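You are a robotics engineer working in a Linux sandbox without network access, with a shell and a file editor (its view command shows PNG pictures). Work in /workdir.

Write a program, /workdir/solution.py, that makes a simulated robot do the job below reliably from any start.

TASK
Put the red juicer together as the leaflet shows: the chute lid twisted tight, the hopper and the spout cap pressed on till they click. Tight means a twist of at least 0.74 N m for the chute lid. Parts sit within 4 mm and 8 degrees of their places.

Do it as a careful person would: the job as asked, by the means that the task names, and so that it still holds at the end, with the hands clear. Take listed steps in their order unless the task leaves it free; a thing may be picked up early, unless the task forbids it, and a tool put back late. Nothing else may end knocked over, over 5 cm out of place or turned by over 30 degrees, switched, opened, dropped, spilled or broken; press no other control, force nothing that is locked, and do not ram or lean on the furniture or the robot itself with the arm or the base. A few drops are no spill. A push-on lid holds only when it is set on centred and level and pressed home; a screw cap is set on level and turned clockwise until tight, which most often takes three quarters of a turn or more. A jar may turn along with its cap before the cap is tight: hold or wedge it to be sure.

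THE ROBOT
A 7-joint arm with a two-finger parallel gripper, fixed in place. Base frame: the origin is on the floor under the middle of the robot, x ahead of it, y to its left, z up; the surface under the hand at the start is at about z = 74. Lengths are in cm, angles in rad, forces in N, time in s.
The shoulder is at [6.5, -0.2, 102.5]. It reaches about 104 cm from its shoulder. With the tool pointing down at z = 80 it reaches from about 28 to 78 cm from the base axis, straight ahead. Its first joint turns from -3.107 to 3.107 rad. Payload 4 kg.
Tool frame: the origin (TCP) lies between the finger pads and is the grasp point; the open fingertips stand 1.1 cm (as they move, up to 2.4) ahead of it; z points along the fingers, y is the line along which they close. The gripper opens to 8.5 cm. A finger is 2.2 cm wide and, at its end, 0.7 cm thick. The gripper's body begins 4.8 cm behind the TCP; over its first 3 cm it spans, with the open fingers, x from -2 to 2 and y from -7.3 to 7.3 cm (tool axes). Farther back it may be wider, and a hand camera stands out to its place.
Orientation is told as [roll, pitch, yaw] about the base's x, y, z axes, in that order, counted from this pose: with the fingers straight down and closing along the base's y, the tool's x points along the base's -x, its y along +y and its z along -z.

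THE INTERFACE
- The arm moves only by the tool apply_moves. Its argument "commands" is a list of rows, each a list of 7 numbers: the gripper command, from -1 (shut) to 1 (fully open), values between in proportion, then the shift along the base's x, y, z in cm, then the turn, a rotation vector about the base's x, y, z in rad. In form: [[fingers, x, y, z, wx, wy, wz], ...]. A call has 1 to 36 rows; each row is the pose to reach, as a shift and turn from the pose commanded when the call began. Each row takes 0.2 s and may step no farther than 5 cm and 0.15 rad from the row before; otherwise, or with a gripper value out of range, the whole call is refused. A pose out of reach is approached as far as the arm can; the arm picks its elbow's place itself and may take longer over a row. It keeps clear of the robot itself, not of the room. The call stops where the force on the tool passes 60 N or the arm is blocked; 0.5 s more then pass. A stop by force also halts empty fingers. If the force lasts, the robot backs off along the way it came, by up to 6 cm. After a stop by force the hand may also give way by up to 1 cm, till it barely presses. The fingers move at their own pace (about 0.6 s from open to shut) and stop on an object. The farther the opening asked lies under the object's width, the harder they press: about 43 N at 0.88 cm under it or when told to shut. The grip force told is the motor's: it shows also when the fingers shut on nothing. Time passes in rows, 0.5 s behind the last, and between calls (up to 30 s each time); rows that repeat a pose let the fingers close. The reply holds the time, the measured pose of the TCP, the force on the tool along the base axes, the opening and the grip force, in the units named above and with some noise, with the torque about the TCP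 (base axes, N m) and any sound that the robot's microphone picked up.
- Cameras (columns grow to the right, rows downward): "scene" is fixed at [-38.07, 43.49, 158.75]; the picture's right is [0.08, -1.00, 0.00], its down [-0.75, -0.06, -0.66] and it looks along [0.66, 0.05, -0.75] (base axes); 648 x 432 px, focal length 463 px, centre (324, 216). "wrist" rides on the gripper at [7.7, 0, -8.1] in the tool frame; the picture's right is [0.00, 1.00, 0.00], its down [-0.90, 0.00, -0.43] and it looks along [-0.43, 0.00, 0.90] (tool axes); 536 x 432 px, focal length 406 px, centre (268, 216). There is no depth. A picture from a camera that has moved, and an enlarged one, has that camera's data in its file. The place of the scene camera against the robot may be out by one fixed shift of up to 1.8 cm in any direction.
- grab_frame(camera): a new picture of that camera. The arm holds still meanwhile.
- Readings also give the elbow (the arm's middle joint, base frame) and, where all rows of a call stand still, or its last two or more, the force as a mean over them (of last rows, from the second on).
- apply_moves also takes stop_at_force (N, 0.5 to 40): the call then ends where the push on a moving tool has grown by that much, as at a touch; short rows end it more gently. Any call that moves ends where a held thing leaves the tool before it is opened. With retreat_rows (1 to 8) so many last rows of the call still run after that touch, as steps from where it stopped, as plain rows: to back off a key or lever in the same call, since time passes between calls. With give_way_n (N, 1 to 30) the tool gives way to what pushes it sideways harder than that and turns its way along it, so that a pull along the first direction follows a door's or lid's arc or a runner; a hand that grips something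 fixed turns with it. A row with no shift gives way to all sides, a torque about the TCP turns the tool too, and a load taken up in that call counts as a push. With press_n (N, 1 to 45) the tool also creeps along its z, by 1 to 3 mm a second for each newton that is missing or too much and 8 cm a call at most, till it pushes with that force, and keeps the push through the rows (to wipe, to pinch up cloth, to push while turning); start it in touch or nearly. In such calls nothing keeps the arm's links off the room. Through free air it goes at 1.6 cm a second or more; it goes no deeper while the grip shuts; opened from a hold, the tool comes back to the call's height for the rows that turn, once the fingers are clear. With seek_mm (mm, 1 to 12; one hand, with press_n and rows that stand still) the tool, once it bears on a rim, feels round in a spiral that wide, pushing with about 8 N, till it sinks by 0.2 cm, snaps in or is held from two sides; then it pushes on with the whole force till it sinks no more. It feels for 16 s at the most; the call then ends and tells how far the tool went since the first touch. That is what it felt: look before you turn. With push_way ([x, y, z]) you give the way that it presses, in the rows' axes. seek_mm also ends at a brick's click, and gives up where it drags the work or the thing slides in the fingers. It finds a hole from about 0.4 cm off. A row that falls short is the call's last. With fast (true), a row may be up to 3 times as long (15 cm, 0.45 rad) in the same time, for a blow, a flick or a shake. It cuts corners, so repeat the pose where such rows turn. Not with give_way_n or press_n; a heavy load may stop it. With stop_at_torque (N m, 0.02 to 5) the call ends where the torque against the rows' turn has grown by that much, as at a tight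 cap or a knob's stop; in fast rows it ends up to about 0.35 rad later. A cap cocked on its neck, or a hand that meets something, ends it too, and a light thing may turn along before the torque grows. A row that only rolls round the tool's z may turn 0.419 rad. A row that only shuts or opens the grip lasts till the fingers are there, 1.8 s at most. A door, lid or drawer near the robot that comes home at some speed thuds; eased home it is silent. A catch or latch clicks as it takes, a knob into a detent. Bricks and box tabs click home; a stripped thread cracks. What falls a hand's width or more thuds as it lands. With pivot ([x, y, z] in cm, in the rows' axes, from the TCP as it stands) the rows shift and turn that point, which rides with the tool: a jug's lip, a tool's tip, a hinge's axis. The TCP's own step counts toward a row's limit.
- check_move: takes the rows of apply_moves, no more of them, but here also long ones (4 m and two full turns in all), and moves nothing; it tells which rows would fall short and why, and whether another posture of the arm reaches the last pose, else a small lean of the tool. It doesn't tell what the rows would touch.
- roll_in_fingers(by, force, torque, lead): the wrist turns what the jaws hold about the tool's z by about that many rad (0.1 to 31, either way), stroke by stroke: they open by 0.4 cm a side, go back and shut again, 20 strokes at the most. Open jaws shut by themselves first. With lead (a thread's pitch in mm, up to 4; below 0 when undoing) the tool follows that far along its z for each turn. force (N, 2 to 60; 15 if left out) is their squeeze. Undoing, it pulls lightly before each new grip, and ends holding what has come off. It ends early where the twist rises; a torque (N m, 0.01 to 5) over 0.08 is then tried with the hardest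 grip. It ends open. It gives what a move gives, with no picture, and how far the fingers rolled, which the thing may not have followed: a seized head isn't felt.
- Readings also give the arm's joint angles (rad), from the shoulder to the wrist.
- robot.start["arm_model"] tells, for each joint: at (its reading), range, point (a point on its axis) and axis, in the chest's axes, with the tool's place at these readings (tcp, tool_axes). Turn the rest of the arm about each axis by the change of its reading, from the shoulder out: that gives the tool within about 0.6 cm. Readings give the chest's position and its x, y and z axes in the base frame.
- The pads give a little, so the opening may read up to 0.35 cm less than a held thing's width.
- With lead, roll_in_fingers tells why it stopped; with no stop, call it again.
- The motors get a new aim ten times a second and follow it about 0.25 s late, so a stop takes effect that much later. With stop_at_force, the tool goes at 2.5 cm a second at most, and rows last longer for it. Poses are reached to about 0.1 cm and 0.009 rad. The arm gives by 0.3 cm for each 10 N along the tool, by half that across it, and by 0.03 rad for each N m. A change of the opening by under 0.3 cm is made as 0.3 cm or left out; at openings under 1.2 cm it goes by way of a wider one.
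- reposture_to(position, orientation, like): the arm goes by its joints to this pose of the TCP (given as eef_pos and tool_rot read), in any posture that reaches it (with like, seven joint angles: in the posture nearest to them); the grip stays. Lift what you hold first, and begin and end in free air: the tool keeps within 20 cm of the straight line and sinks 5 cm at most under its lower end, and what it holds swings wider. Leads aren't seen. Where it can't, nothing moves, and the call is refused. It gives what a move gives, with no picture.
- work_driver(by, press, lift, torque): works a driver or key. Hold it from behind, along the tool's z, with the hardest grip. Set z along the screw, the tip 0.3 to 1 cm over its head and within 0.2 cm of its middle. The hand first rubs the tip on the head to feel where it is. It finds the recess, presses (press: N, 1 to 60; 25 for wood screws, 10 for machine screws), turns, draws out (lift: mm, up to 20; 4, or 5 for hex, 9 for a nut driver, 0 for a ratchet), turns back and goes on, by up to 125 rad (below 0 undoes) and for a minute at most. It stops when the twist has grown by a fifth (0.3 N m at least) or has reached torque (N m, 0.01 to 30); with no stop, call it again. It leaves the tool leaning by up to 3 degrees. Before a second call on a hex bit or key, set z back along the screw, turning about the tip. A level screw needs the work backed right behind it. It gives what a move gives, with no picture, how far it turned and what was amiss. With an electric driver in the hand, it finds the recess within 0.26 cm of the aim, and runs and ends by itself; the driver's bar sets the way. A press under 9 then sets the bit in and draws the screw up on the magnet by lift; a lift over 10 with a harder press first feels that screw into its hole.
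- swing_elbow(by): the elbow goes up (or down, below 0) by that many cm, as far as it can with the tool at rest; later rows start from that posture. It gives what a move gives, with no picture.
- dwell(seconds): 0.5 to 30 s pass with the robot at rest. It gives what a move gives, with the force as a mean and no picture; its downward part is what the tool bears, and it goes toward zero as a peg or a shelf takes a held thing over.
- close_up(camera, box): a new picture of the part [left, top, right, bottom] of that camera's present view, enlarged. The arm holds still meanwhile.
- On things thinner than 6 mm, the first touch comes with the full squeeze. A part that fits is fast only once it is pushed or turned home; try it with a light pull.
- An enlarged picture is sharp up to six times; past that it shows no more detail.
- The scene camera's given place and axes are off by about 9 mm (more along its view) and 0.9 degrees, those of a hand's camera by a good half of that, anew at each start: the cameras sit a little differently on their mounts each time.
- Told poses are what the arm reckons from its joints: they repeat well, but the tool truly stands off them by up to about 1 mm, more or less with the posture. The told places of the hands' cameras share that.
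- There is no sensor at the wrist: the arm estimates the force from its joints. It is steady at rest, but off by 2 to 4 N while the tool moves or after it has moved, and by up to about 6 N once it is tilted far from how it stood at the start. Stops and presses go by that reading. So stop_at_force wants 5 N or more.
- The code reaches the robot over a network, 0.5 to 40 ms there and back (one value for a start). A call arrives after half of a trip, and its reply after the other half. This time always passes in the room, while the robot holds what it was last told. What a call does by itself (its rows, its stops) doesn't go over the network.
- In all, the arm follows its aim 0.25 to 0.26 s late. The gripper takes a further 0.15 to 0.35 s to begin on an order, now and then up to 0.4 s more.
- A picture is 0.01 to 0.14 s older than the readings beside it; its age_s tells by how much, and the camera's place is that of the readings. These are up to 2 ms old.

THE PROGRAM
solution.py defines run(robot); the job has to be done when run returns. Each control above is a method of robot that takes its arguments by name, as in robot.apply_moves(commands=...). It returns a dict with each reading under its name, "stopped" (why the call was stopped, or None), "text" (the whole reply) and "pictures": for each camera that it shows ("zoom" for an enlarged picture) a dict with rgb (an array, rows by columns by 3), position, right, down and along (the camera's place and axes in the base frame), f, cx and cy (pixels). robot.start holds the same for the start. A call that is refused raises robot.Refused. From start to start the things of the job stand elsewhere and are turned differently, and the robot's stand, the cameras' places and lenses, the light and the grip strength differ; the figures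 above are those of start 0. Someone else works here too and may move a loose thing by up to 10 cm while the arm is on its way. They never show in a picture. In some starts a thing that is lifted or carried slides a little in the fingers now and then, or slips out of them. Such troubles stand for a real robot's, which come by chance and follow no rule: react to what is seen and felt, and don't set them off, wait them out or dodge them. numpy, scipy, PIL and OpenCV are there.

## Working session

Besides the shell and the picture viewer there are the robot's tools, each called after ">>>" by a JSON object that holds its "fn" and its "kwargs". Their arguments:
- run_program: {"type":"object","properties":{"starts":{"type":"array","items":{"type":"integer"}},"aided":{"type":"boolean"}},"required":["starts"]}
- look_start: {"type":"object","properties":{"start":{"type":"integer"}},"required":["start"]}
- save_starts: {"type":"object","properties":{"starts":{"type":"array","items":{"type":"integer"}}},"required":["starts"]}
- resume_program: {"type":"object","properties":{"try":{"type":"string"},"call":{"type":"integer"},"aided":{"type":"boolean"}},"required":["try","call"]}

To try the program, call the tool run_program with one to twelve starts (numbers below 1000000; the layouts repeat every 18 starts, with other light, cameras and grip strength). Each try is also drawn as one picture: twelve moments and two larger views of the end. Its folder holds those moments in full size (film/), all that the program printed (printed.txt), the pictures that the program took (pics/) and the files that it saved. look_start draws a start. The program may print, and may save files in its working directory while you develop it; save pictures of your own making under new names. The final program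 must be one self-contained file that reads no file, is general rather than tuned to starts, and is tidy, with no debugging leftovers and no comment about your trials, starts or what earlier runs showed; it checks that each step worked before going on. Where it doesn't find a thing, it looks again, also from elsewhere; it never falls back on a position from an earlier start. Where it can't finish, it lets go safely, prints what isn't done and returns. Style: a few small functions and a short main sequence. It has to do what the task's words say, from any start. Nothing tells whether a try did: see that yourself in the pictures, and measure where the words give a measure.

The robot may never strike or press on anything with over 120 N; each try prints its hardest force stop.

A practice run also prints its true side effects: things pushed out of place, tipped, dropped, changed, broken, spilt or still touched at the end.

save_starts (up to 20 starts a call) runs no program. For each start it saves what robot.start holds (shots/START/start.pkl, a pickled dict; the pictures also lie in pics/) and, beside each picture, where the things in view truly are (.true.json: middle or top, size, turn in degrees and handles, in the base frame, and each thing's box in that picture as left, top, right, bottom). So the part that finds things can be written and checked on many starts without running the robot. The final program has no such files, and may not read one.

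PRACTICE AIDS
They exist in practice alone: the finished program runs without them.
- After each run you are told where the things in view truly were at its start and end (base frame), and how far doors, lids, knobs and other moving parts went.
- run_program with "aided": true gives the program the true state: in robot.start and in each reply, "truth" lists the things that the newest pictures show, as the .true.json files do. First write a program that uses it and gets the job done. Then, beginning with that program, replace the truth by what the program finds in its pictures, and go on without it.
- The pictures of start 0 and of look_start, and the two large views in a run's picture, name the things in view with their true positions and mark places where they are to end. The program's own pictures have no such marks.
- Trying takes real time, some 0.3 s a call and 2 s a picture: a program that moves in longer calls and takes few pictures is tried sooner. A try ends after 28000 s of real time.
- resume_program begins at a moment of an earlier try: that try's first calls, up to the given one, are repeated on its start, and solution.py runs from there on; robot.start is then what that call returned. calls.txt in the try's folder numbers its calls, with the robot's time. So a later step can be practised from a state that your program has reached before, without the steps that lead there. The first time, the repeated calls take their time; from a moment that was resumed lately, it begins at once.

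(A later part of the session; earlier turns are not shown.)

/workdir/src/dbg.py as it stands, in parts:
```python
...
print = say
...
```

>>> {"fn": "run_program", "kwargs": {"starts": [100,101,102,103,104,105,106,107,108,109,110,111], "aided": false}}

```text
start 100: the program ran to its end; ended at 545 s after 325 calls; force stops 0; side effects: none; picture: runs/031_start100/film.png
truly, at the start (base frame, cm): motor base middle [40.1, 32.7, 82.2], turned -45.0 degrees; juice beaker middle [42.9, 50.6, 78.8], turned -48.0 degrees; pulp beaker middle [52.0, 39.3, 78.8], turned 50.0 degrees; froth sieve middle [78.1, 22.9, 75.5], turned -13.0 degrees; shaft seal middle [66.5, -1.1, 74.7], turned -52.0 degrees; juicing bowl middle [22.1, 68.8, 77.6], turned -136.0 degrees; wiper cage middle [19.2, 45.0, 76.5], turned -43.0 degrees; cone strainer middle [32.7, 58.0, 76.8], turned -43.0 degrees; screw auger middle [66.3, 41.8, 78.4], turned 128.0 degrees; food pusher middle [59.6, 3.6, 79.6], turned -121.0 degrees; spout cap middle [25.7, 33.0, 75.0], turned -87.0 degrees; chute lid middle [70.2, 9.7, 79.6], turned 39.0 degrees; feed hopper middle [54.5, 14.9, 76.2], turned 44.0 degrees
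truly, at the end (base frame, cm): motor base middle [40.1, 32.7, 82.2], turned -45.0 degrees; juice beaker middle [31.9, 41.0, 79.4], turned -42.0 degrees; pulp beaker middle [48.5, 24.4, 79.4], turned 19.0 degrees; froth sieve middle [31.8, 41.1, 84.1], turned -17.0 degrees; juicing bowl middle [40.0, 32.5, 90.1], turned -45.0 degrees; food pusher middle [40.2, 32.6, 102.7], turned -127.0 degrees; spout cap middle [32.8, 40.0, 90.6], turned -56.0 degrees; chute lid middle [40.2, 32.7, 98.1], turned -47.0 degrees; feed hopper middle [40.2, 32.7, 104.7], turned 36.0 degrees
truly, parts that move: green tray right inner wall turns from 90 (shut) to 0 (open) degrees: -0 at the start, -0 to -0 on the way, -0 at the end; green tray right wall top turns from 90 (shut) to 0 (open) degrees: -0 at the start, -0 to -0 on the way, -0 at the end; green tray right outer wall turns from 90 (shut) to 0 (open) degrees: 0 at the start, 0 to 0 on the way, 0 at the end; green tray right back ear turns from 90 (shut) to 0 (open) degrees: 0 at the start, 0 to 0 on the way, 0 at the end
The juicer is put together.

start 101: the program ran to its end; ended at 544 s after 338 calls; force stops 0; side effects: none; picture: runs/031_start101/film.png
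truly, at the start (base frame, cm): motor base middle [33.0, 46.9, 82.2], turned -45.0 degrees; juice beaker middle [35.5, 68.2, 78.8], turned 136.0 degrees; pulp beaker middle [45.0, 58.4, 78.8], turned 164.0 degrees; froth sieve middle [56.9, 45.7, 75.5], turned -123.0 degrees; shaft seal middle [53.3, 37.4, 74.7], turned 55.0 degrees; juicing bowl middle [12.2, 80.5, 77.6], turned 46.0 degrees; wiper cage middle [12.0, 60.3, 76.5], turned -39.0 degrees; cone strainer middle [21.7, 69.2, 76.8], turned -42.0 degrees; screw auger middle [78.7, 48.9, 78.4], turned 5.0 degrees; food pusher middle [61.4, 19.6, 79.6], turned -49.0 degrees; spout cap middle [20.8, 45.5, 75.0], turned 65.0 degrees; chute lid middle [69.2, 32.7, 79.6], turned -69.0 degrees; feed hopper middle [48.3, 24.4, 76.2], turned 47.0 degrees
truly, at the end (base frame, cm): motor base middle [33.0, 46.9, 82.2], turned -46.0 degrees; juice beaker middle [24.7, 55.3, 79.4], turned 79.0 degrees; pulp beaker middle [41.4, 38.5, 79.4], turned -148.0 degrees; froth sieve middle [24.7, 55.2, 84.1], turned -117.0 degrees; juicing bowl middle [32.8, 46.8, 90.1], turned -45.0 degrees; food pusher middle [33.0, 47.0, 102.7], turned -21.0 degrees; spout cap middle [25.7, 54.4, 90.6], turned 0.0 degrees; chute lid middle [33.0, 47.0, 98.1], turned -161.0 degrees; feed hopper middle [33.0, 47.0, 104.7], turned 47.0 degrees
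truly, parts that move: green tray right inner wall turns from 90 (shut) to 0 (open) degrees: -0 at the start, -0 to -0 on the way, -0 at the end; green tray right wall top turns from 90 (shut) to 0 (open) degrees: -0 at the start, -0 to -0 on the way, -0 at the end; green tray right outer wall turns from 90 (shut) to 0 (open) degrees: 0 at the start, 0 to 0 on the way, 0 at the end
The juicer is put together.

start 102: the program ran to its end; ended at 837 s after 384 calls; force stops 0; side effects: none; picture: runs/031_start102/film.png
truly, at the start (base frame, cm): motor base middle [31.1, 39.4, 82.2], turned -41.0 degrees; juice beaker middle [37.3, 60.9, 78.8], turned 140.0 degrees; pulp beaker middle [54.8, 28.8, 78.8], turned 136.0 degrees; froth sieve middle [60.2, 51.5, 75.5], turned 64.0 degrees; shaft seal middle [58.9, 9.7, 74.7], turned -58.0 degrees; juicing bowl middle [9.8, 72.0, 77.6], turned 45.0 degrees; wiper cage middle [16.5, 59.2, 76.5], turned 40.0 degrees; cone strainer middle [26.3, 67.8, 76.8], turned 51.0 degrees; screw auger middle [45.0, 49.6, 78.4], turned -68.0 degrees; food pusher middle [63.8, 19.6, 79.6], turned 83.0 degrees; spout cap middle [7.8, 54.0, 75.0], turned 144.0 degrees; chute lid middle [71.9, 32.2, 79.6], turned 149.0 degrees; feed hopper middle [45.5, 18.5, 76.2], turned 47.0 degrees
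truly, at the end (base frame, cm): motor base middle [35.2, 46.2, 82.2], turned -9.0 degrees; juice beaker middle [23.5, 47.8, 79.4], turned 106.0 degrees; pulp beaker middle [46.8, 44.3, 79.4], turned 135.0 degrees; froth sieve middle [23.5, 47.8, 84.1], turned 46.0 degrees; shaft seal middle [35.3, 46.1, 87.2], turned -58.0 degrees; juicing bowl middle [35.3, 45.9, 90.1], turned -9.0 degrees; wiper cage middle [35.5, 46.1, 90.1], turned -15.0 degrees; cone strainer middle [35.3, 46.0, 90.4], turned 46.0 degrees; screw auger middle [45.5, 51.7, 78.4], turned -78.0 degrees; food pusher middle [63.8, 19.6, 79.6], turned 83.0 degrees; spout cap middle [25.0, 47.7, 90.6], turned 117.0 degrees; chute lid middle [71.9, 32.2, 79.6], turned 149.0 degrees; feed hopper middle [45.5, 18.5, 76.2], turned 47.0 degrees
truly, parts that move: green tray right inner wall turns from 90 (shut) to 0 (open) degrees: -0 at the start, -0 to -0 on the way, -0 at the end; green tray right wall top turns from 90 (shut) to 0 (open) degrees: -0 at the start, -0 to -0 on the way, -0 at the end; green tray right front ear turns from 90 (shut) to 0 (open) degrees: -0 at the start, -0 to -0 on the way, -0 at the end; green tray right outer wall turns from 90 (shut) to 0 (open) degrees: 0 at the start, 0 to 0 on the way, 0 at the end
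Trying again: the screw auger has moved.
Trying again: there is no way to take the screw auger.
Trying again: there is no way to take the screw auger.
Trying again: there is no way to take the screw auger.
Trying again: there is no way to take the screw auger.
Trying again: there is no way to take the screw auger.
Stopped: the screw auger could not be fitted. Not done: screw auger, chute lid, feed hopper, food pusher.

start 103: the program ran to its end; ended at 531 s after 323 calls; force stops 0; side effects: none; picture: runs/031_start103/film.png
truly, at the start (base frame, cm): motor base middle [48.3, 14.4, 82.2], turned -89.0 degrees; juice beaker middle [62.8, 24.8, 78.8], turned 127.0 degrees; pulp beaker middle [62.5, 3.6, 78.8], turned -96.0 degrees; froth sieve middle [79.9, -10.1, 75.5], turned 79.0 degrees; shaft seal middle [66.7, -12.4, 74.7], turned -58.0 degrees; juicing bowl middle [54.0, 52.1, 77.6], turned 0.0 degrees; wiper cage middle [46.3, 38.5, 76.5], turned -94.0 degrees; cone strainer middle [74.1, 39.8, 76.8], turned -56.0 degrees; screw auger middle [77.2, 1.8, 78.4], turned 137.0 degrees; food pusher middle [57.0, -10.6, 79.6], turned 83.0 degrees; spout cap middle [58.5, 16.3, 75.0], turned 93.0 degrees; chute lid middle [56.8, -23.1, 79.6], turned 173.0 degrees
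truly, at the end (base frame, cm): motor base middle [48.3, 14.4, 82.2], turned -89.0 degrees; juice beaker middle [48.1, 26.2, 79.4], turned 128.0 degrees; pulp beaker middle [48.6, 2.6, 79.4], turned -91.0 degrees; froth sieve middle [48.1, 26.2, 84.1], turned 34.0 degrees; juicing bowl middle [48.1, 14.3, 90.1], turned -89.0 degrees; food pusher middle [48.4, 14.3, 102.7], turned 89.0 degrees; spout cap middle [48.1, 24.7, 90.6], turned 144.0 degrees; chute lid middle [48.3, 14.3, 98.1], turned 86.0 degrees; feed hopper middle [48.3, 14.3, 104.7], turned -5.0 degrees
truly, parts that move: green tray right inner wall turns from 90 (shut) to 0 (open) degrees: -0 at the start, -0 to -0 on the way, -0 at the end; green tray right wall top turns from 90 (shut) to 0 (open) degrees: -0 at the start, -0 to -0 on the way, -0 at the end; green tray right front ear turns from 90 (shut) to 0 (open) degrees: -0 at the start, -0 to -0 on the way, -0 at the end; green tray right outer wall turns from 90 (shut) to 0 (open) degrees: 0 at the start, 0 to 0 on the way, 0 at the end
The juicer is put together.

start 104: the program ran to its end; ended at 543 s after 331 calls; force stops 0; side effects: none; picture: runs/031_start104/film.png
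truly, at the start (base frame, cm): motor base middle [45.8, 20.4, 82.2], turned -92.0 degrees; juice beaker middle [63.9, 21.7, 78.8], turned 89.0 degrees; pulp beaker middle [56.8, -3.6, 78.8], turned -156.0 degrees; froth sieve middle [82.2, 2.8, 75.5], turned -166.0 degrees; shaft seal middle [74.6, -6.0, 74.7], turned 121.0 degrees; juicing bowl middle [47.3, 60.2, 77.6], turned 9.0 degrees; wiper cage middle [41.0, 44.3, 76.5], turned -88.0 degrees; cone strainer middle [61.6, 43.5, 76.8], turned -110.0 degrees; screw auger middle [67.7, 9.1, 78.4], turned 83.0 degrees; food pusher middle [42.6, -16.8, 79.6], turned -87.0 degrees; spout cap middle [34.8, 21.4, 75.0], turned -16.0 degrees; chute lid middle [54.8, -18.5, 79.6], turned 11.0 degrees; feed hopper middle [39.9, -2.7, 76.2], turned -3.0 degrees
truly, at the end (base frame, cm): motor base middle [45.8, 20.4, 82.2], turned -92.0 degrees; juice beaker middle [46.3, 32.2, 79.4], turned 90.0 degrees; pulp beaker middle [45.5, 8.7, 79.4], turned -153.0 degrees; froth sieve middle [46.3, 32.2, 84.1], turned -127.0 degrees; juicing bowl middle [45.7, 20.4, 90.1], turned -92.0 degrees; food pusher middle [45.9, 20.4, 102.7], turned -84.0 degrees; spout cap middle [46.3, 30.8, 90.6], turned -66.0 degrees; chute lid middle [45.9, 20.4, 98.1], turned -76.0 degrees; feed hopper middle [45.9, 20.4, 104.7], turned -1.0 degrees
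truly, parts that move: green tray right inner wall turns from 90 (shut) to 0 (open) degrees: -0 at the start, -0 to -0 on the way, -0 at the end; green tray right wall top turns from 90 (shut) to 0 (open) degrees: -0 at the start, -0 to -0 on the way, -0 at the end; green tray right outer wall turns from 90 (shut) to 0 (open) degrees: 0 at the start, 0 to 0 on the way, 0 at the end; green tray right back ear turns from 90 (shut) to 0 (open) degrees: 0 at the start, 0 to 0 on the way, 0 at the end
The juicer is put together.

start 105: the program ran to its end; ended at 578 s after 339 calls; force stops 0; side effects: none; picture: runs/031_start105/film.png
truly, at the start (base frame, cm): motor base middle [23.9, 38.3, 82.2], turned -45.0 degrees; juice beaker middle [38.8, 54.5, 78.8], turned 87.0 degrees; pulp beaker middle [42.5, 39.0, 78.8], turned -33.0 degrees; froth sieve middle [55.4, 50.5, 75.5], turned -63.0 degrees; shaft seal middle [53.7, 7.1, 74.7], turned -61.0 degrees; juicing bowl middle [1.5, 68.7, 77.6], turned 48.0 degrees; wiper cage middle [7.3, 54.8, 76.5], turned -48.0 degrees; cone strainer middle [18.4, 66.1, 76.8], turned -34.0 degrees; screw auger middle [65.3, 40.4, 78.4], turned 100.0 degrees; food pusher middle [50.2, 29.2, 79.6], turned -107.0 degrees; spout cap middle [25.2, 58.6, 75.0], turned 76.0 degrees; chute lid middle [57.3, 18.0, 79.6], turned 48.0 degrees; feed hopper middle [39.4, 19.4, 76.2], turned 52.0 degrees
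truly, at the end (base frame, cm): motor base middle [23.9, 38.3, 82.2], turned -45.0 degrees; juice beaker middle [15.6, 46.7, 79.4], turned 93.0 degrees; pulp beaker middle [32.1, 29.9, 79.4], turned -40.0 degrees; froth sieve middle [15.7, 46.6, 84.1], turned -40.0 degrees; juicing bowl middle [23.8, 38.1, 90.1], turned -45.0 degrees; food pusher middle [23.9, 38.3, 102.7], turned -103.0 degrees; spout cap middle [16.6, 45.6, 90.6], turned 82.0 degrees; chute lid middle [24.0, 38.3, 98.1], turned -40.0 degrees; feed hopper middle [24.0, 38.3, 104.7], turned 54.0 degrees
truly, parts that move: green tray right inner wall turns from 90 (shut) to 0 (open) degrees: -0 at the start, -0 to -0 on the way, -0 at the end; green tray right wall top turns from 90 (shut) to 0 (open) degrees: -0 at the start, -0 to -0 on the way, -0 at the end; green tray right front ear turns from 90 (shut) to 0 (open) degrees: -0 at the start, -0 to -0 on the way, -0 at the end; green tray right outer wall turns from 90 (shut) to 0 (open) degrees: 0 at the start, 0 to 0 on the way, 0 at the end
The juicer is put together.

start 106: the program ran to its end; ended at 661 s after 378 calls; force stops 0; side effects: none; picture: runs/031_start106/film.png
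truly, at the start (base frame, cm): motor base middle [28.1, 47.8, 82.2], turned -44.0 degrees; juice beaker middle [27.3, 78.2, 78.8], turned 129.0 degrees; pulp beaker middle [50.3, 52.8, 78.8], turned 69.0 degrees; froth sieve middle [31.0, 65.7, 75.5], turned 114.0 degrees; shaft seal middle [71.3, 45.8, 74.7], turned -112.0 degrees; juicing bowl middle [5.1, 79.7, 77.6], turned 42.0 degrees; wiper cage middle [6.6, 61.1, 76.5], turned -43.0 degrees; cone strainer middle [16.1, 68.8, 76.8], turned -36.0 degrees; screw auger middle [59.3, 41.8, 78.4], turned -147.0 degrees; food pusher middle [48.7, 14.2, 79.6], turned 98.0 degrees; spout cap middle [18.5, 39.5, 75.0], turned -178.0 degrees; chute lid middle [57.9, 24.8, 79.6], turned 43.0 degrees; feed hopper middle [40.0, 24.0, 76.2], turned 133.0 degrees
truly, at the end (base frame, cm): motor base middle [28.1, 47.9, 82.2], turned -45.0 degrees; juice beaker middle [19.5, 56.2, 79.4], turned 44.0 degrees; pulp beaker middle [36.5, 39.6, 79.4], turned 99.0 degrees; froth sieve middle [19.6, 56.2, 84.1], turned 120.0 degrees; juicing bowl middle [27.9, 47.8, 90.1], turned -44.0 degrees; food pusher middle [28.1, 48.0, 102.7], turned -44.0 degrees; spout cap middle [20.6, 55.2, 90.6], turned 143.0 degrees; chute lid middle [28.1, 47.9, 98.1], turned -52.0 degrees; feed hopper middle [28.1, 47.9, 104.7], turned 139.0 degrees
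truly, parts that move: green tray right inner wall turns from 90 (shut) to 0 (open) degrees: -0 at the start, -0 to -0 on the way, -0 at the end; green tray right wall top turns from 90 (shut) to 0 (open) degrees: -0 at the start, -0 to -0 on the way, -0 at the end; green tray right outer wall turns from 90 (shut) to 0 (open) degrees: 0 at the start, 0 to 0 on the way, 0 at the end
Trying again: the pulp beaker is not where it should be.
Trying again: the part has slipped out of the fingers.
The juicer is put together.

start 107: the program ran to its end; ended at 546 s after 343 calls; force stops 0; side effects: none; picture: runs/031_start107/film.png
truly, at the start (base frame, cm): motor base middle [33.0, 32.7, 82.2], turned -45.0 degrees; juice beaker middle [36.5, 52.0, 78.8], turned 179.0 degrees; pulp beaker middle [53.2, 31.5, 78.8], turned 43.0 degrees; froth sieve middle [63.6, 49.3, 75.5], turned -77.0 degrees; shaft seal middle [56.8, -2.6, 74.7], turned -101.0 degrees; juicing bowl middle [6.9, 63.0, 77.6], turned 56.0 degrees; wiper cage middle [17.1, 49.5, 76.5], turned -44.0 degrees; cone strainer middle [45.5, 44.5, 76.8], turned 44.0 degrees; screw auger middle [76.5, 28.6, 78.4], turned -75.0 degrees; food pusher middle [53.6, 6.4, 79.6], turned -52.0 degrees; spout cap middle [32.3, 17.2, 75.0], turned -15.0 degrees; chute lid middle [65.6, 12.5, 79.6], turned 48.0 degrees; feed hopper middle [43.6, 10.5, 76.2], turned -140.0 degrees
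truly, at the end (base frame, cm): motor base middle [33.0, 32.7, 82.2], turned -45.0 degrees; juice beaker middle [24.8, 41.0, 79.4], turned -176.0 degrees; pulp beaker middle [41.4, 24.5, 79.4], turned 40.0 degrees; froth sieve middle [24.8, 41.2, 84.1], turned -105.0 degrees; juicing bowl middle [33.0, 32.5, 90.1], turned -45.0 degrees; food pusher middle [33.2, 32.7, 102.7], turned -50.0 degrees; spout cap middle [25.7, 40.0, 90.6], turned -49.0 degrees; chute lid middle [33.1, 32.7, 98.1], turned -43.0 degrees; feed hopper middle [33.1, 32.7, 104.7], turned -135.0 degrees
truly, parts that move: green tray right inner wall turns from 90 (shut) to 0 (open) degrees: -0 at the start, -0 to -0 on the way, -0 at the end; green tray right wall top turns from 90 (shut) to 0 (open) degrees: -0 at the start, -0 to -0 on the way, -0 at the end; green tray right outer wall turns from 90 (shut) to 0 (open) degrees: 0 at the start, 0 to 0 on the way, 0 at the end
The juicer is put together.

start 108: the program ran to its end; ended at 557 s after 352 calls; force stops 0; side effects: none; picture: runs/031_start108/film.png
truly, at the start (base frame, cm): motor base middle [26.0, 39.8, 82.2], turned -45.0 degrees; juice beaker middle [33.7, 56.2, 78.8], turned 15.0 degrees; pulp beaker middle [41.1, 43.9, 78.8], turned 143.0 degrees; froth sieve middle [66.6, 34.0, 75.5], turned 1.0 degrees; shaft seal middle [51.3, 39.3, 74.7], turned 144.0 degrees; juicing bowl middle [-1.1, 67.0, 77.6], turned 46.0 degrees; wiper cage middle [6.6, 54.3, 76.5], turned -40.0 degrees; cone strainer middle [19.6, 67.2, 76.8], turned -54.0 degrees; screw auger middle [52.7, 50.5, 78.4], turned 134.0 degrees; food pusher middle [45.8, 10.6, 79.6], turned -17.0 degrees; spout cap middle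 [12.7, 38.8, 75.0], turned -153.0 degrees; chute lid middle [59.2, 20.0, 79.6], turned -125.0 degrees; feed hopper middle [39.1, 19.0, 76.2], turned 48.0 degrees
truly, at the end (base frame, cm): motor base middle [26.0, 39.8, 82.2], turned -45.0 degrees; juice beaker middle [17.7, 48.1, 79.4], turned 15.0 degrees; pulp beaker middle [34.3, 31.4, 79.4], turned 143.0 degrees; froth sieve middle [17.6, 48.1, 84.1], turned 18.0 degrees; juicing bowl middle [25.9, 39.6, 90.1], turned -45.0 degrees; food pusher middle [26.0, 39.7, 102.7], turned -12.0 degrees; spout cap middle [18.7, 47.1, 90.6], turned 157.0 degrees; chute lid middle [26.1, 39.8, 98.1], turned 147.0 degrees; feed hopper middle [26.1, 39.8, 104.7], turned 42.0 degrees
truly, parts that move: green tray right inner wall turns from 90 (shut) to 0 (open) degrees: -0 at the start, -0 to -0 on the way, -0 at the end; green tray right wall top turns from 90 (shut) to 0 (open) degrees: -0 at the start, -0 to -0 on the way, -0 at the end; green tray right outer wall turns from 90 (shut) to 0 (open) degrees: 0 at the start, 0 to 0 on the way, 0 at the end
The juicer is put together.

start 109: the program ran to its end; ended at 536 s after 331 calls; force stops 0; side effects: none; picture: runs/031_start109/film.png
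truly, at the start (base frame, cm): motor base middle [26.4, 46.9, 82.2], turned -46.0 degrees; juice beaker middle [29.3, 65.8, 78.8], turned 81.0 degrees; pulp beaker middle [43.7, 59.2, 78.8], turned 58.0 degrees; froth sieve middle [48.9, 37.0, 75.5], turned -53.0 degrees; shaft seal middle [48.5, 10.8, 74.7], turned -133.0 degrees; juicing bowl middle [0.0, 75.2, 77.6], turned 46.0 degrees; wiper cage middle [4.0, 58.1, 76.5], turned 38.0 degrees; cone strainer middle [16.4, 71.8, 76.8], turned -16.0 degrees; screw auger middle [59.4, 45.7, 78.4], turned 117.0 degrees; food pusher middle [44.8, 16.0, 79.6], turned -129.0 degrees; spout cap middle [8.5, 50.0, 75.0], turned 54.0 degrees; chute lid middle [55.1, 23.5, 79.6], turned 43.0 degrees; feed hopper middle [40.4, 27.5, 76.2], turned 42.0 degrees
truly, at the end (base frame, cm): motor base middle [26.4, 46.9, 82.2], turned -46.0 degrees; juice beaker middle [18.1, 55.4, 79.4], turned 19.0 degrees; pulp beaker middle [34.5, 38.5, 79.4], turned 105.0 degrees; froth sieve middle [18.2, 55.3, 84.1], turned -45.0 degrees; juicing bowl middle [26.3, 46.6, 90.1], turned -46.0 degrees; food pusher middle [26.5, 46.8, 102.7], turned -126.0 degrees; spout cap middle [19.2, 54.2, 90.6], turned 42.0 degrees; chute lid middle [26.4, 46.8, 98.1], turned -44.0 degrees; feed hopper middle [26.4, 46.8, 104.7], turned 40.0 degrees
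truly, parts that move: green tray right inner wall turns from 90 (shut) to 0 (open) degrees: -0 at the start, -0 to -0 on the way, -0 at the end; green tray right wall top turns from 90 (shut) to 0 (open) degrees: -0 at the start, -0 to -0 on the way, -0 at the end; green tray right outer wall turns from 90 (shut) to 0 (open) degrees: 0 at the start, 0 to 0 on the way, 0 at the end; green tray right front ear turns from 90 (shut) to 0 (open) degrees: -0 at the start, -0 to -0 on the way, -0 at the end
The juicer is put together.

start 110: the program ran to its end; ended at 532 s after 319 calls; force stops 0; side effects: none; picture: runs/031_start110/film.png
truly, at the start (base frame, cm): motor base middle [35.0, 42.4, 82.2], turned -47.0 degrees; juice beaker middle [40.5, 69.2, 78.8], turned -110.0 degrees; pulp beaker middle [53.2, 53.9, 78.8], turned 137.0 degrees; froth sieve middle [58.6, 37.9, 75.5], turned -47.0 degrees; shaft seal middle [54.8, 30.3, 74.7], turned 23.0 degrees; juicing bowl middle [6.0, 69.3, 77.6], turned -118.0 degrees; wiper cage middle [15.8, 56.4, 76.5], turned -44.0 degrees; cone strainer middle [26.0, 67.1, 76.8], turned 43.0 degrees; screw auger middle [80.7, 35.3, 78.4], turned 35.0 degrees; food pusher middle [58.3, 11.7, 79.6], turned 128.0 degrees; spout cap middle [43.5, 55.0, 75.0], turned -72.0 degrees; chute lid middle [72.2, 47.7, 79.6], turned 81.0 degrees; feed hopper middle [49.9, 20.3, 76.2], turned 44.0 degrees
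truly, at the end (base frame, cm): motor base middle [35.0, 42.4, 82.2], turned -47.0 degrees; juice beaker middle [27.0, 51.2, 79.4], turned -169.0 degrees; pulp beaker middle [42.9, 33.7, 79.4], turned 164.0 degrees; froth sieve middle [27.0, 51.3, 84.1], turned -47.0 degrees; juicing bowl middle [34.8, 42.3, 90.1], turned -47.0 degrees; food pusher middle [35.0, 42.5, 102.7], turned 129.0 degrees; spout cap middle [27.9, 50.0, 90.6], turned -43.0 degrees; chute lid middle [35.0, 42.4, 98.1], turned -6.0 degrees; feed hopper middle [35.0, 42.4, 104.7], turned 43.0 degrees
truly, parts that move: green tray right inner wall turns from 90 (shut) to 0 (open) degrees: -0 at the start, -0 to -0 on the way, -0 at the end; green tray right wall top turns from 90 (shut) to 0 (open) degrees: -0 at the start, -0 to -0 on the way, -0 at the end; green tray right front ear turns from 90 (shut) to 0 (open) degrees: -0 at the start, -0 to -0 on the way, -0 at the end; green tray right outer wall turns from 90 (shut) to 0 (open) degrees: 0 at the start, 0 to 0 on the way, 0 at the end
The juicer is put together.

start 111: the program ran to its end; ended at 67 s after 53 calls; force stops 0; side effects: none; picture: runs/031_start111/film.png
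truly, at the start (base frame, cm): motor base middle [26.0, 46.9, 82.2], turned -45.0 degrees; juice beaker middle [29.1, 68.6, 78.8], turned -54.0 degrees; pulp beaker middle [46.1, 48.8, 78.8], turned 178.0 degrees; froth sieve middle [36.3, 57.4, 75.5], turned 78.0 degrees; shaft seal middle [48.9, 10.3, 74.7], turned -76.0 degrees; juicing bowl middle [1.3, 76.2, 77.6], turned 45.0 degrees; wiper cage middle [6.2, 61.0, 76.5], turned -45.0 degrees; cone strainer middle [14.8, 70.6, 76.8], turned -32.0 degrees; screw auger middle [60.7, 40.8, 78.4], turned 139.0 degrees; food pusher middle [45.4, 17.8, 79.6], turned -6.0 degrees; spout cap middle [11.9, 46.7, 75.0], turned -30.0 degrees; chute lid middle [55.7, 24.4, 79.6], turned 47.0 degrees; feed hopper middle [39.2, 27.6, 76.2], turned 49.0 degrees
truly, at the end (base frame, cm): motor base middle [24.6, 53.0, 82.2], turned -46.0 degrees; juice beaker middle [29.1, 68.6, 78.8], turned -54.0 degrees; pulp beaker middle [46.1, 48.8, 78.8], turned 178.0 degrees; froth sieve middle [36.3, 57.4, 75.5], turned 78.0 degrees; shaft seal middle [48.9, 10.3, 74.7], turned -76.0 degrees; juicing bowl middle [1.3, 76.2, 77.6], turned 45.0 degrees; wiper cage middle [6.2, 61.0, 76.5], turned -45.0 degrees; cone strainer middle [14.8, 70.6, 76.8], turned -32.0 degrees; screw auger middle [60.7, 40.8, 78.4], turned 139.0 degrees; food pusher middle [45.4, 17.8, 79.6], turned -6.0 degrees; spout cap middle [11.9, 46.7, 75.0], turned -30.0 degrees; chute lid middle [55.7, 24.4, 79.6], turned 47.0 degrees; feed hopper middle [39.2, 27.6, 76.2], turned 49.0 degrees
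truly, parts that move: green tray right inner wall turns from 90 (shut) to 0 (open) degrees: -0 at the start, -0 to -0 on the way, -0 at the end; green tray right wall top turns from 90 (shut) to 0 (open) degrees: -0 at the start, -0 to -0 on the way, -0 at the end; green tray right outer wall turns from 90 (shut) to 0 (open) degrees: 0 at the start, 0 to 0 on the way, 0 at the end
Stopped: a move was refused (it found no way there; nothing moved). Not done: juice beaker, pulp beaker, froth sieve, shaft seal, juicing bowl, spout cap, wiper cage, cone strainer, screw auger, chute lid, feed hopper, food pusher.
```

```bash
cd /workdir && ls runs/031_start111 runs/031_start111/pics | head -60 && cat runs/031_start111/calls.txt | cut -c1-220
```

```text
runs/031_start111:
calls.txt
film
film.png
pics
printed.txt
solution.py

runs/031_start111/pics:
000_scene.json
000_scene.png
000_wrist.json
000_wrist.png
001_scene.json
001_scene.png
010_wrist.json
010_wrist.png
013_wrist.json
013_wrist.png
018_wrist.json
018_wrist.png
021_wrist.json
021_wrist.png
027_wrist.json
027_wrist.png
032_wrist.json
032_wrist.png
035_wrist.json
035_wrist.png
040_wrist.json
040_wrist.png
046_wrist.json
046_wrist.png
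051_wrist.json
051_wrist.png
055_wrist.json
055_wrist.png
058_wrist.json
058_wrist.png
059_scene.json
059_scene.png
1 0.0 s grab_frame
2 1.7 s apply_moves
3 3.6 s apply_moves
4 10.8 s reposture_to
5 12.1 s apply_moves
6 12.8 s apply_moves
7 13.6 s apply_moves
8 14.3 s apply_moves
9 14.3 s grab_frame
10 16.9 s apply_moves
11 16.9 s grab_frame
12 18.7 s apply_moves
13 19.4 s apply_moves
14 20.1 s apply_moves
15 20.8 s apply_moves
16 20.9 s grab_frame
17 25.8 s apply_moves
18 25.9 s grab_frame
19 30.2 s apply_moves
20 31.0 s apply_moves
21 31.7 s apply_moves
22 32.4 s apply_moves
23 32.4 s grab_frame
24 36.9 s apply_moves
25 38.1 s swing_elbow
26 38.8 s apply_moves
27 38.8 s grab_frame
28 42.6 s apply_moves
29 42.6 s grab_frame
30 44.6 s apply_moves
31 45.3 s apply_moves
32 46.0 s apply_moves
33 46.7 s apply_moves
34 46.7 s grab_frame
35 49.1 s apply_moves
36 49.9 s apply_moves
37 50.6 s apply_moves
38 51.3 s apply_moves
39 51.3 s grab_frame
40 53.8 s apply_moves
41 54.5 s apply_moves
42 55.2 s apply_moves
43 55.2 s grab_frame
44 56.9 s apply_moves
45 57.6 s apply_moves
46 58.3 s apply_moves
47 58.3 s grab_frame
48 60.8 s apply_moves
49 60.8 s grab_frame
50 64.1 s grab_frame
51 65.6 s apply_moves
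52 67.0 s apply_moves
```

View /workdir/runs/031_start111/film.png

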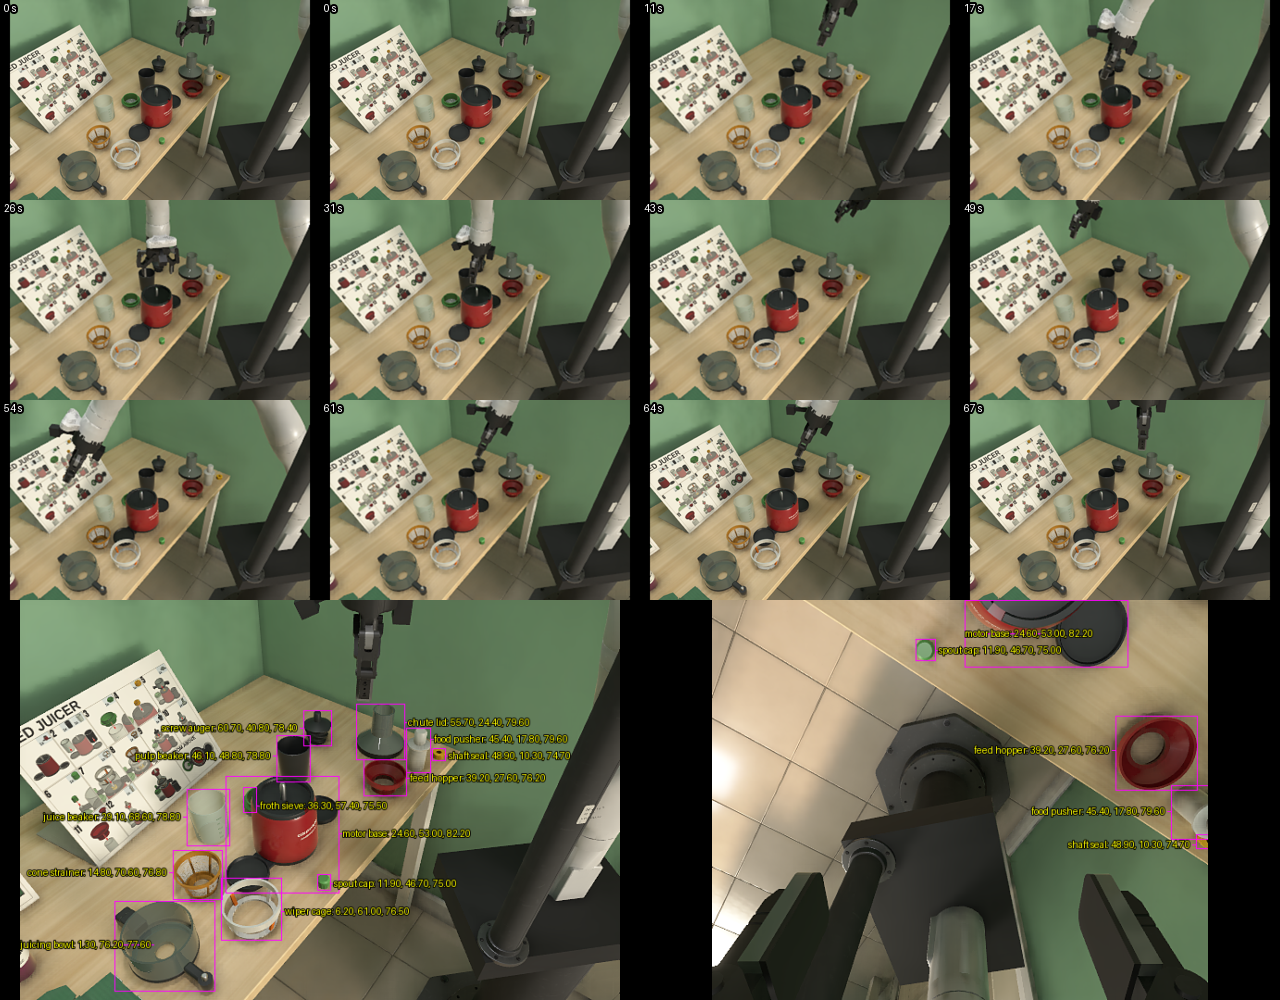

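View /workdir/runs/031_start102/film.png

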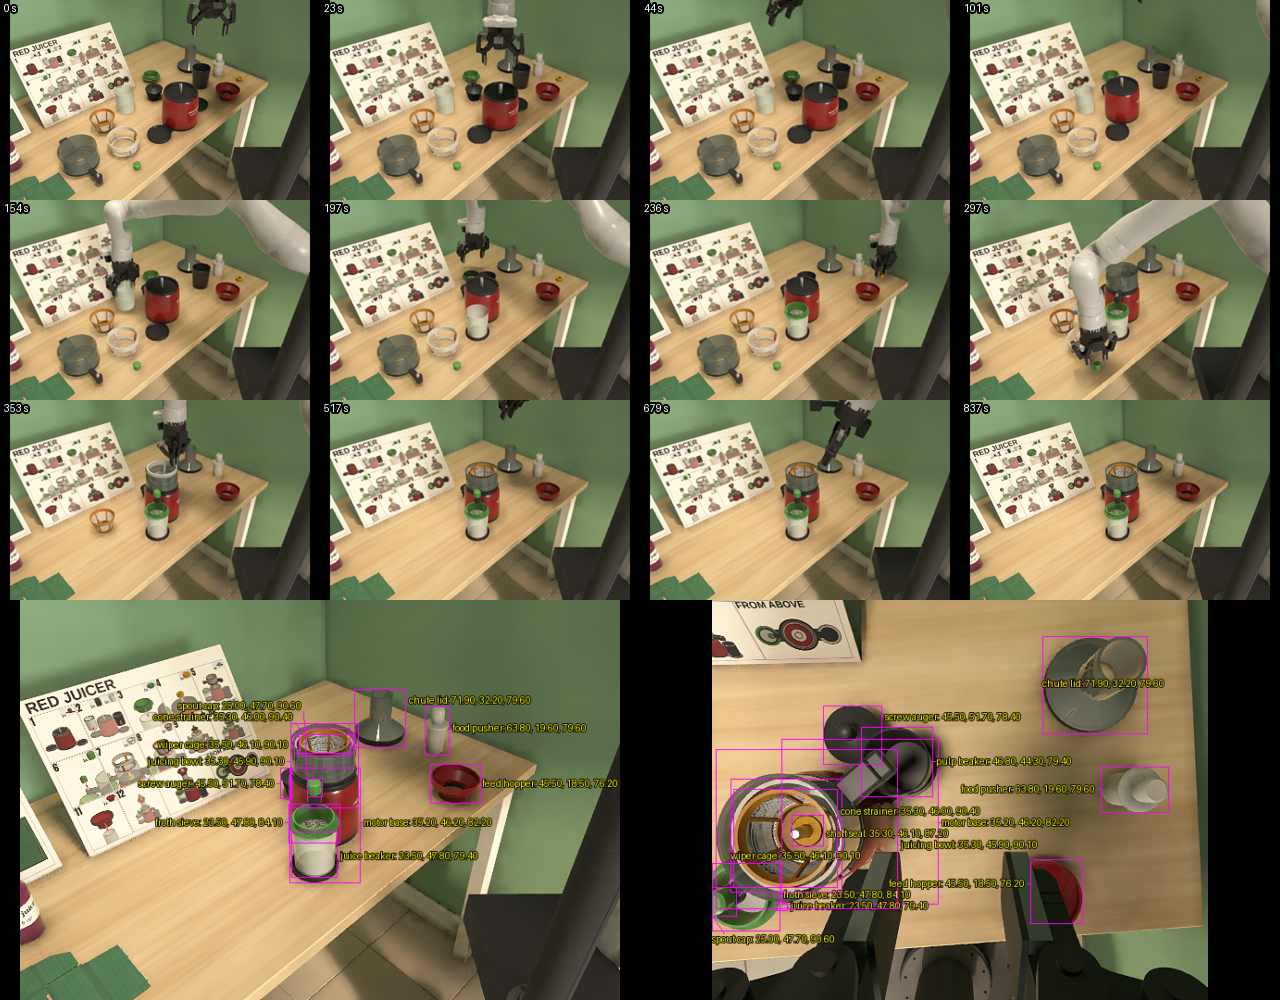

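```bash
cd /workdir && cp solution.py old/solution_031.py && cat t_plan.py && cat src/dbg.py && cat > solution.py <<'EOF'
import numpy as np
def run(robot):
    s = robot.start
    print(s["eef_pos"], s["tool_rot"], s["joint angles"], s["elbow"])
    print([ (j["range"]) for j in s["arm_model"]["joints"]] if "arm_model" in s and "joints" in s["arm_model"] else s.get("arm_model"))
    p = np.array(s["eef_pos"]); b = np.arctan2(p[1], p[0]-6)
    like = [b, 0.2, 0, 1.4, 0, 1.1, 0]
    for name, kw in [("same", dict(position=p.tolist(), orientation=[0, 0.3, b-np.pi], like=like)),
                     ("nolike", dict(position=p.tolist(), orientation=[0, 0.3, b-np.pi])),
                     ("flat", dict(position=p.tolist(), orientation=[0, 0, b-np.pi], like=like))]:
        try:
            r = robot.reposture_to(**kw)
            print(name, r["text"])
            break
        except robot.Refused as e:
            print(name, "refused", e)
EOF
```

```text
import sys,time
from tools import truth, pickle
exec(open('src/a_model.py').read()); exec(open('src/b_plan.py').read())
def world(j):
    at={}
    for jj in (j,j+18):
      for n,t in truth(jj).items():
        if n in POSTS:
            p=frame([*t['centre'][:2],74],yaw=np.radians(t['yaw']))
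            at[n]=p@frame([0,0.25,0]) if n=='juicing bowl' else p
    return at
def posts(at,but=()):
    return np.array([(*placed(p,[x,0,0])[:2],r,p[2,3]+h) for n,p in at.items() if n not in but for x,r,h in POSTS[n]])
if __name__=='__main__':
  for j in map(int,sys.argv[1:]):
    at=world(j); B=at[BASE]
    xm=max(placed(np.linalg.inv(B),p[:3,3])[0]+POSTS[n][0][1] for n,p in at.items())
    walls=np.array([(*placed(B,[max(47,xm+3)+3,y,0])[:2],3,200) for y in range(-15,50,3)])
    hand=frame(B[:3,3]+[0,0,35],yaw=-2.3)@FINGERS_DOWN; out=[]; t0=time.time()
    for n,s in STEPS.items():
        if n not in at: out.append(n+' MISSING'); at[n]=at[s.parent]@frame(s.place); continue
        seat=at[s.parent]@frame(s.place); P=posts(at,[n]); co=np.hypot(*(P[:,:2]-seat[:2,3]).T)<0.6
        rise=P[co,3].max()+1.6+SAG-seat[2,3]
        ops=grip_options(n,at[n],seat,rise,P,P[~co],walls)
        for k,(g,st) in enumerate(ops):
            r1=route(hand,backed(at[n]@g,9),hand_balls(s.grasp.width+s.grasp.play),posts(at),walls)
            r2=r1 and route(raised(at[n]@g,2),raised(st@g,rise),laden_balls(n,g),P,walls)
            if r2: break
        else: out.append(f'{n} FAIL {len(ops)}'); at[n]=seat; continue
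        c=coordinates(at[n]@g); b=hand_balls(s.grasp.width+s.grasp.play)
        out.append('%s k%d p%d c%.1f/%.1f w%.1f'%(n.split()[0][:4]+n.split()[1][:2],k,np.degrees(c[4]),min(9,clearance(at[n]@g,b,P)),min(9,clearance(raised(st@g,s.drop),b,P[~co])),min(9,clearance(np.array(r1+r2),b,walls).min())))
        at[n]=st; hand=raised(backed(st@g,7),2+s.drop)
    print(j,'%.0fs'%(time.time()-t0),' | '.join(out))


# ================= development only =================
import builtins, pickle, time, traceback
LOG = open('log.txt', 'w', buffering=1)
def dbg(*a): builtins.print(*a, file=LOG)
def say(*a): dbg(*a); builtins.print(*a)
print = say
SHOTS, STATE = [], dict(tag='start', name=None, known={})


class Logged:
    def __init__(self, robot):
        self._r = robot; self.start = robot.start; self.Refused = robot.Refused; self.n = 0
    def __getattr__(self, name):
        f = getattr(self._r, name)
        def call(**kw):
            r = f(**kw); self.n += 1
            k = {a: (len(b) if a == 'commands' else b) for a, b in kw.items()}
            if name == 'grab_frame':
                job = STATE['job']; seen = {t['name']: t for t in r.get('truth') or []}
                for n, t in seen.items():
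                    o = STATE['known'].get(n)
                    if o and n != STATE['name'] and n not in job.fitted and np.hypot(*np.subtract(t['centre'], o['centre'])[:2]) > 0.45:
                        say('   MOVED', n, o['centre'], '->', t['centre'], t['yaw'], t['tilt'], 'at', STATE['name'], self.n)
                    STATE['known'][n] = t
                callers = [fr.name for fr in traceback.extract_stack()[:-1]][-5:]
                SHOTS.append(dict(call=self.n, tag=callers, name=STATE['name'], hand=job.arm.hand, width=job.arm.width, truth=seen, camera=kw['camera'],
                                  at=dict(job.at), grip=job.grip, fitted=list(job.fitted), correction=job.eye.correction))
                pickle.dump(SHOTS, open('log.pkl', 'wb'))
                dbg(' #%d' % self.n, 'picture', len(SHOTS) + 1, *callers[-4:])
            elif 'eef_pos' in r:
                extra = [l for l in r['text'].split('\n') if l.split(':')[0] not in ('t','eef_pos','tool_rot','ft_force','torque','grip_width','grasp_force','joint angles','elbow','chest position','chest axes',"joints allow a turn about the tool's z of")]
                dbg(' #%d'%self.n, name[:5], *k.values(), r['eef_pos'], r['tool_rot'], 'F', r['ft_force'], 'T', r['torque'], 'w', r['grip_width'], r['grasp_force'], 'q', ' '.join('%.1f'%v for v in r['joint angles']), 'el', r['elbow'], extra or '')
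            return r
        return call


def miss(name, pose):
    t = STATE['known'].get(name)
    if not t: return ''
    c = placed(pose, (0, -0.25 * (name == BOWL), t['size'][2] / 2))
    return 'miss %s yaw %.0f tilt %s' % (np.round(c - t['centre'], 2), (np.degrees(heading(pose)) - t['yaw'] + 180) % 360 - 180 if name in (BASE, BOWL, 'wiper cage') else 0, t['tilt'])


def wrap(owner, name, after):
    f = owner[name] if isinstance(owner, dict) else getattr(owner, name)
    def g(*a, **k):
        r = f(*a, **k); after(r, *a, **k); return r
    owner.__setitem__(name, g) if isinstance(owner, dict) else setattr(owner, name, g)

def _fit(r, shape, *a, **k):
    n = next((n for n, s in SHAPES.items() if s is shape), BASE)
    dbg('   fit', n, '%.2f' % r[0], miss(n, r[1]))
wrap(globals(), 'best_fit', _fit)
wrap(globals(), 'calibrate', lambda r, *a: dbg('   calibrated %.2f' % r[0], r[1][:3, 3].round(2)))
wrap(globals(), 'find_juicer', lambda r, *a: dbg('   juicer', None if r is None else miss(BASE, r)))
wrap(globals(), 'find_parts', lambda r, names, *a: [dbg('   part', n, *(('%.2f' % r[n][0], miss(n, r[n][1])) if n in r else ['MISSING'])) for n in names])
wrap(Job, 'lower', lambda r, s, n, g: (say if np.linalg.norm((s.arm.hand - g)[:2, 3]) > 0.14 else dbg)('   lowered', n, (s.arm.hand - g)[:3, 3].round(2)))
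_init, _step, _run = Job.__init__, Job.fit, run
def _i(self, robot): _init(self, robot); STATE['job'] = self
def _s(self, name): STATE['name'] = name; dbg('=====', name, 't', self.arm.reply['t'], 'cpu %.0f' % time.process_time()); _step(self, name)
Job.__init__, Job.fit = _i, _s
def run(robot):
    _run(Logged(robot))
    dbg('END t', STATE['job'].arm.reply['t'], 'cpu %.0f' % time.process_time())
```

>>> {"fn": "resume_program", "kwargs": {"try": "031_start111", "call": 52}}

```text
start 111: the program ran to its end; ended at 71 s after 2 calls; force stops 0; side effects: none; picture: runs/032_start111/film.png
truly, at the start (base frame, cm): motor base middle [26.0, 46.9, 82.2], turned -45.0 degrees; juice beaker middle [29.1, 68.6, 78.8], turned -54.0 degrees; pulp beaker middle [46.1, 48.8, 78.8], turned 178.0 degrees; froth sieve middle [36.3, 57.4, 75.5], turned 78.0 degrees; shaft seal middle [48.9, 10.3, 74.7], turned -76.0 degrees; juicing bowl middle [1.3, 76.2, 77.6], turned 45.0 degrees; wiper cage middle [6.2, 61.0, 76.5], turned -45.0 degrees; cone strainer middle [14.8, 70.6, 76.8], turned -32.0 degrees; screw auger middle [60.7, 40.8, 78.4], turned 139.0 degrees; food pusher middle [45.4, 17.8, 79.6], turned -6.0 degrees; spout cap middle [11.9, 46.7, 75.0], turned -30.0 degrees; chute lid middle [55.7, 24.4, 79.6], turned 47.0 degrees; feed hopper middle [39.2, 27.6, 76.2], turned 49.0 degrees
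truly, at the end (base frame, cm): motor base middle [24.6, 53.0, 82.2], turned -46.0 degrees; juice beaker middle [29.1, 68.6, 78.8], turned -54.0 degrees; pulp beaker middle [46.1, 48.8, 78.8], turned 178.0 degrees; froth sieve middle [36.3, 57.4, 75.5], turned 78.0 degrees; shaft seal middle [48.9, 10.3, 74.7], turned -76.0 degrees; juicing bowl middle [1.3, 76.2, 77.6], turned 45.0 degrees; wiper cage middle [6.2, 61.0, 76.5], turned -45.0 degrees; cone strainer middle [14.8, 70.6, 76.8], turned -32.0 degrees; screw auger middle [60.7, 40.8, 78.4], turned 139.0 degrees; food pusher middle [45.4, 17.8, 79.6], turned -6.0 degrees; spout cap middle [11.9, 46.7, 75.0], turned -30.0 degrees; chute lid middle [55.7, 24.4, 79.6], turned 47.0 degrees; feed hopper middle [39.2, 27.6, 76.2], turned 49.0 degrees
truly, parts that move: green tray right inner wall turns from 90 (shut) to 0 (open) degrees: -0 at the start, -0 to -0 on the way, -0 at the end
[15.05, 40.95, 117.47] [0.004, 0.002, -1.789] [1.456, 0.26, 0.152, 1.141, -0.037, 1.74, 0.038] [7.81, 10.8, 143.09]
{'at': [0.6737, 0.32166, -0.13631, 1.52681, 0.04625, 1.29538, 2.32338], 'range': [[-3.05433, 3.05433], [-2.19911, 2.19911], [-3.05433, 3.05433], [0.03491, 2.53073], [-3.05433, 3.05433], [-2.04204, 2.04204], [-3.05433, 3.05433]], 'point': [[6.0, 0.0, -12.84], [6.34, -0.42, 0.0], [11.93, 3.23, 19.96], [16.67, 7.82, 39.94], [29.97, 22.87, 34.32], [36.95, 30.3, 31.44], [36.96, 30.31, 14.7]], 'axis': [[0.0, 0.0, 1.0], [-0.6239, 0.7815, 0.0], [-0.2471, -0.1973, -0.9487], [-0.7189, 0.6938, 0.043], [-0.66, -0.7006, 0.2713], [-0.7282, 0.6854, -0.0015], [-0.0016, 0.0006, 1.0]], 'slides': [False, False, False, False, False, False, False], 'tcp': [36.98, 30.3, 0.49], 'tool_axes': [[-1.0, 0.0025, -0.0016], [0.0025, 1.0, -0.0006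], [0.0016, -0.0006, -1.0]]}
same refused it found no way there; nothing moved
nolike t: 70.7
eef_pos: [15.04, 40.96, 117.5]
tool_rot: [-0.003, 0.297, -1.794]
ft_force: [-1.7, 0.1, 0.3]
torque: [0.17, -0.19, 0.05]
grip_width: 8.52
grasp_force: 0.0
joint angles: [0.464, 0.103, -0.988, 1.428, 0.112, 1.36, -0.094]
elbow: [9.8, 1.0, 144.41]
chest position: [-0.01, 0.02, 102.49]
chest axes: [[1.0, 0.0, 0.0], [0.0, 1.0, 0.0], [0.0, 0.0, 1.0]]
```

```bash
cd /workdir && cat > solution.py <<'EOF'
import numpy as np
def run(robot):
    s = robot.start
    p = np.array(s["eef_pos"]); b = np.arctan2(p[1], p[0]-6)
    like = [b, 0.2, 0, 1.4, 0, 1.1, 0]
    for name, kw in [("same", dict(position=p.tolist(), orientation=[0, 0.3, b-np.pi], like=like)),
                     ("same", dict(position=p.tolist(), orientation=[0, 0.3, b-np.pi], like=like)),
                     ("flat", dict(position=p.tolist(), orientation=[0, 0, b-np.pi], like=like)),
                     ("same", dict(position=p.tolist(), orientation=[0, 0.3, b-np.pi], like=like)),
                     ("same", dict(position=p.tolist(), orientation=[0, 0.3, b-np.pi], like=like)),
                     ("turned", dict(position=p.tolist(), orientation=[0, 0.3, b-np.pi+0.5], like=like)),
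                     ("same", dict(position=p.tolist(), orientation=[0, 0.3, b-np.pi], like=like)),
                     ("lower", dict(position=(p-[0,0,3]).tolist(), orientation=[0, 0.3, b-np.pi], like=like)),
                     ("same", dict(position=p.tolist(), orientation=[0, 0.3, b-np.pi], like=like)),
                     ]:
        try:
            r = robot.reposture_to(**kw)
            print(name, r["t"], r["joint angles"])
        except robot.Refused as e:
            print(name, "refused", e)
EOF
```

```text
(no output)
```

>>> {"fn": "resume_program", "kwargs": {"try": "031_start111", "call": 52}}

```text
start 111: the program ran to its end; ended at 73 s after 9 calls; force stops 0; side effects: none; picture: runs/033_start111/film.png
truly, at the start (base frame, cm): motor base middle [26.0, 46.9, 82.2], turned -45.0 degrees; juice beaker middle [29.1, 68.6, 78.8], turned -54.0 degrees; pulp beaker middle [46.1, 48.8, 78.8], turned 178.0 degrees; froth sieve middle [36.3, 57.4, 75.5], turned 78.0 degrees; shaft seal middle [48.9, 10.3, 74.7], turned -76.0 degrees; juicing bowl middle [1.3, 76.2, 77.6], turned 45.0 degrees; wiper cage middle [6.2, 61.0, 76.5], turned -45.0 degrees; cone strainer middle [14.8, 70.6, 76.8], turned -32.0 degrees; screw auger middle [60.7, 40.8, 78.4], turned 139.0 degrees; food pusher middle [45.4, 17.8, 79.6], turned -6.0 degrees; spout cap middle [11.9, 46.7, 75.0], turned -30.0 degrees; chute lid middle [55.7, 24.4, 79.6], turned 47.0 degrees; feed hopper middle [39.2, 27.6, 76.2], turned 49.0 degrees
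truly, at the end (base frame, cm): motor base middle [24.6, 53.0, 82.2], turned -46.0 degrees; juice beaker middle [29.1, 68.6, 78.8], turned -54.0 degrees; pulp beaker middle [46.1, 48.8, 78.8], turned 178.0 degrees; froth sieve middle [36.3, 57.4, 75.5], turned 78.0 degrees; shaft seal middle [48.9, 10.3, 74.7], turned -76.0 degrees; juicing bowl middle [1.3, 76.2, 77.6], turned 45.0 degrees; wiper cage middle [6.2, 61.0, 76.5], turned -45.0 degrees; cone strainer middle [14.8, 70.6, 76.8], turned -32.0 degrees; screw auger middle [60.7, 40.8, 78.4], turned 139.0 degrees; food pusher middle [45.4, 17.8, 79.6], turned -6.0 degrees; spout cap middle [11.9, 46.7, 75.0], turned -30.0 degrees; chute lid middle [55.7, 24.4, 79.6], turned 47.0 degrees; feed hopper middle [39.2, 27.6, 76.2], turned 49.0 degrees
same refused it found no way there; nothing moved
same refused it found no way there; nothing moved
flat 68.2 [1.351, 0.264, 0.0, 1.136, 0.002, 1.742, 0.002]
same refused it found no way there; nothing moved
same refused it found no way there; nothing moved
turned 70.7 [0.965, 0.08, -0.284, 1.408, -0.148, 1.41, 0.611]
same refused it found no way there; nothing moved
lower 73.2 [1.049, 0.044, -0.314, 1.545, 0.016, 1.255, -0.01]
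same refused it found no way there; nothing moved
```

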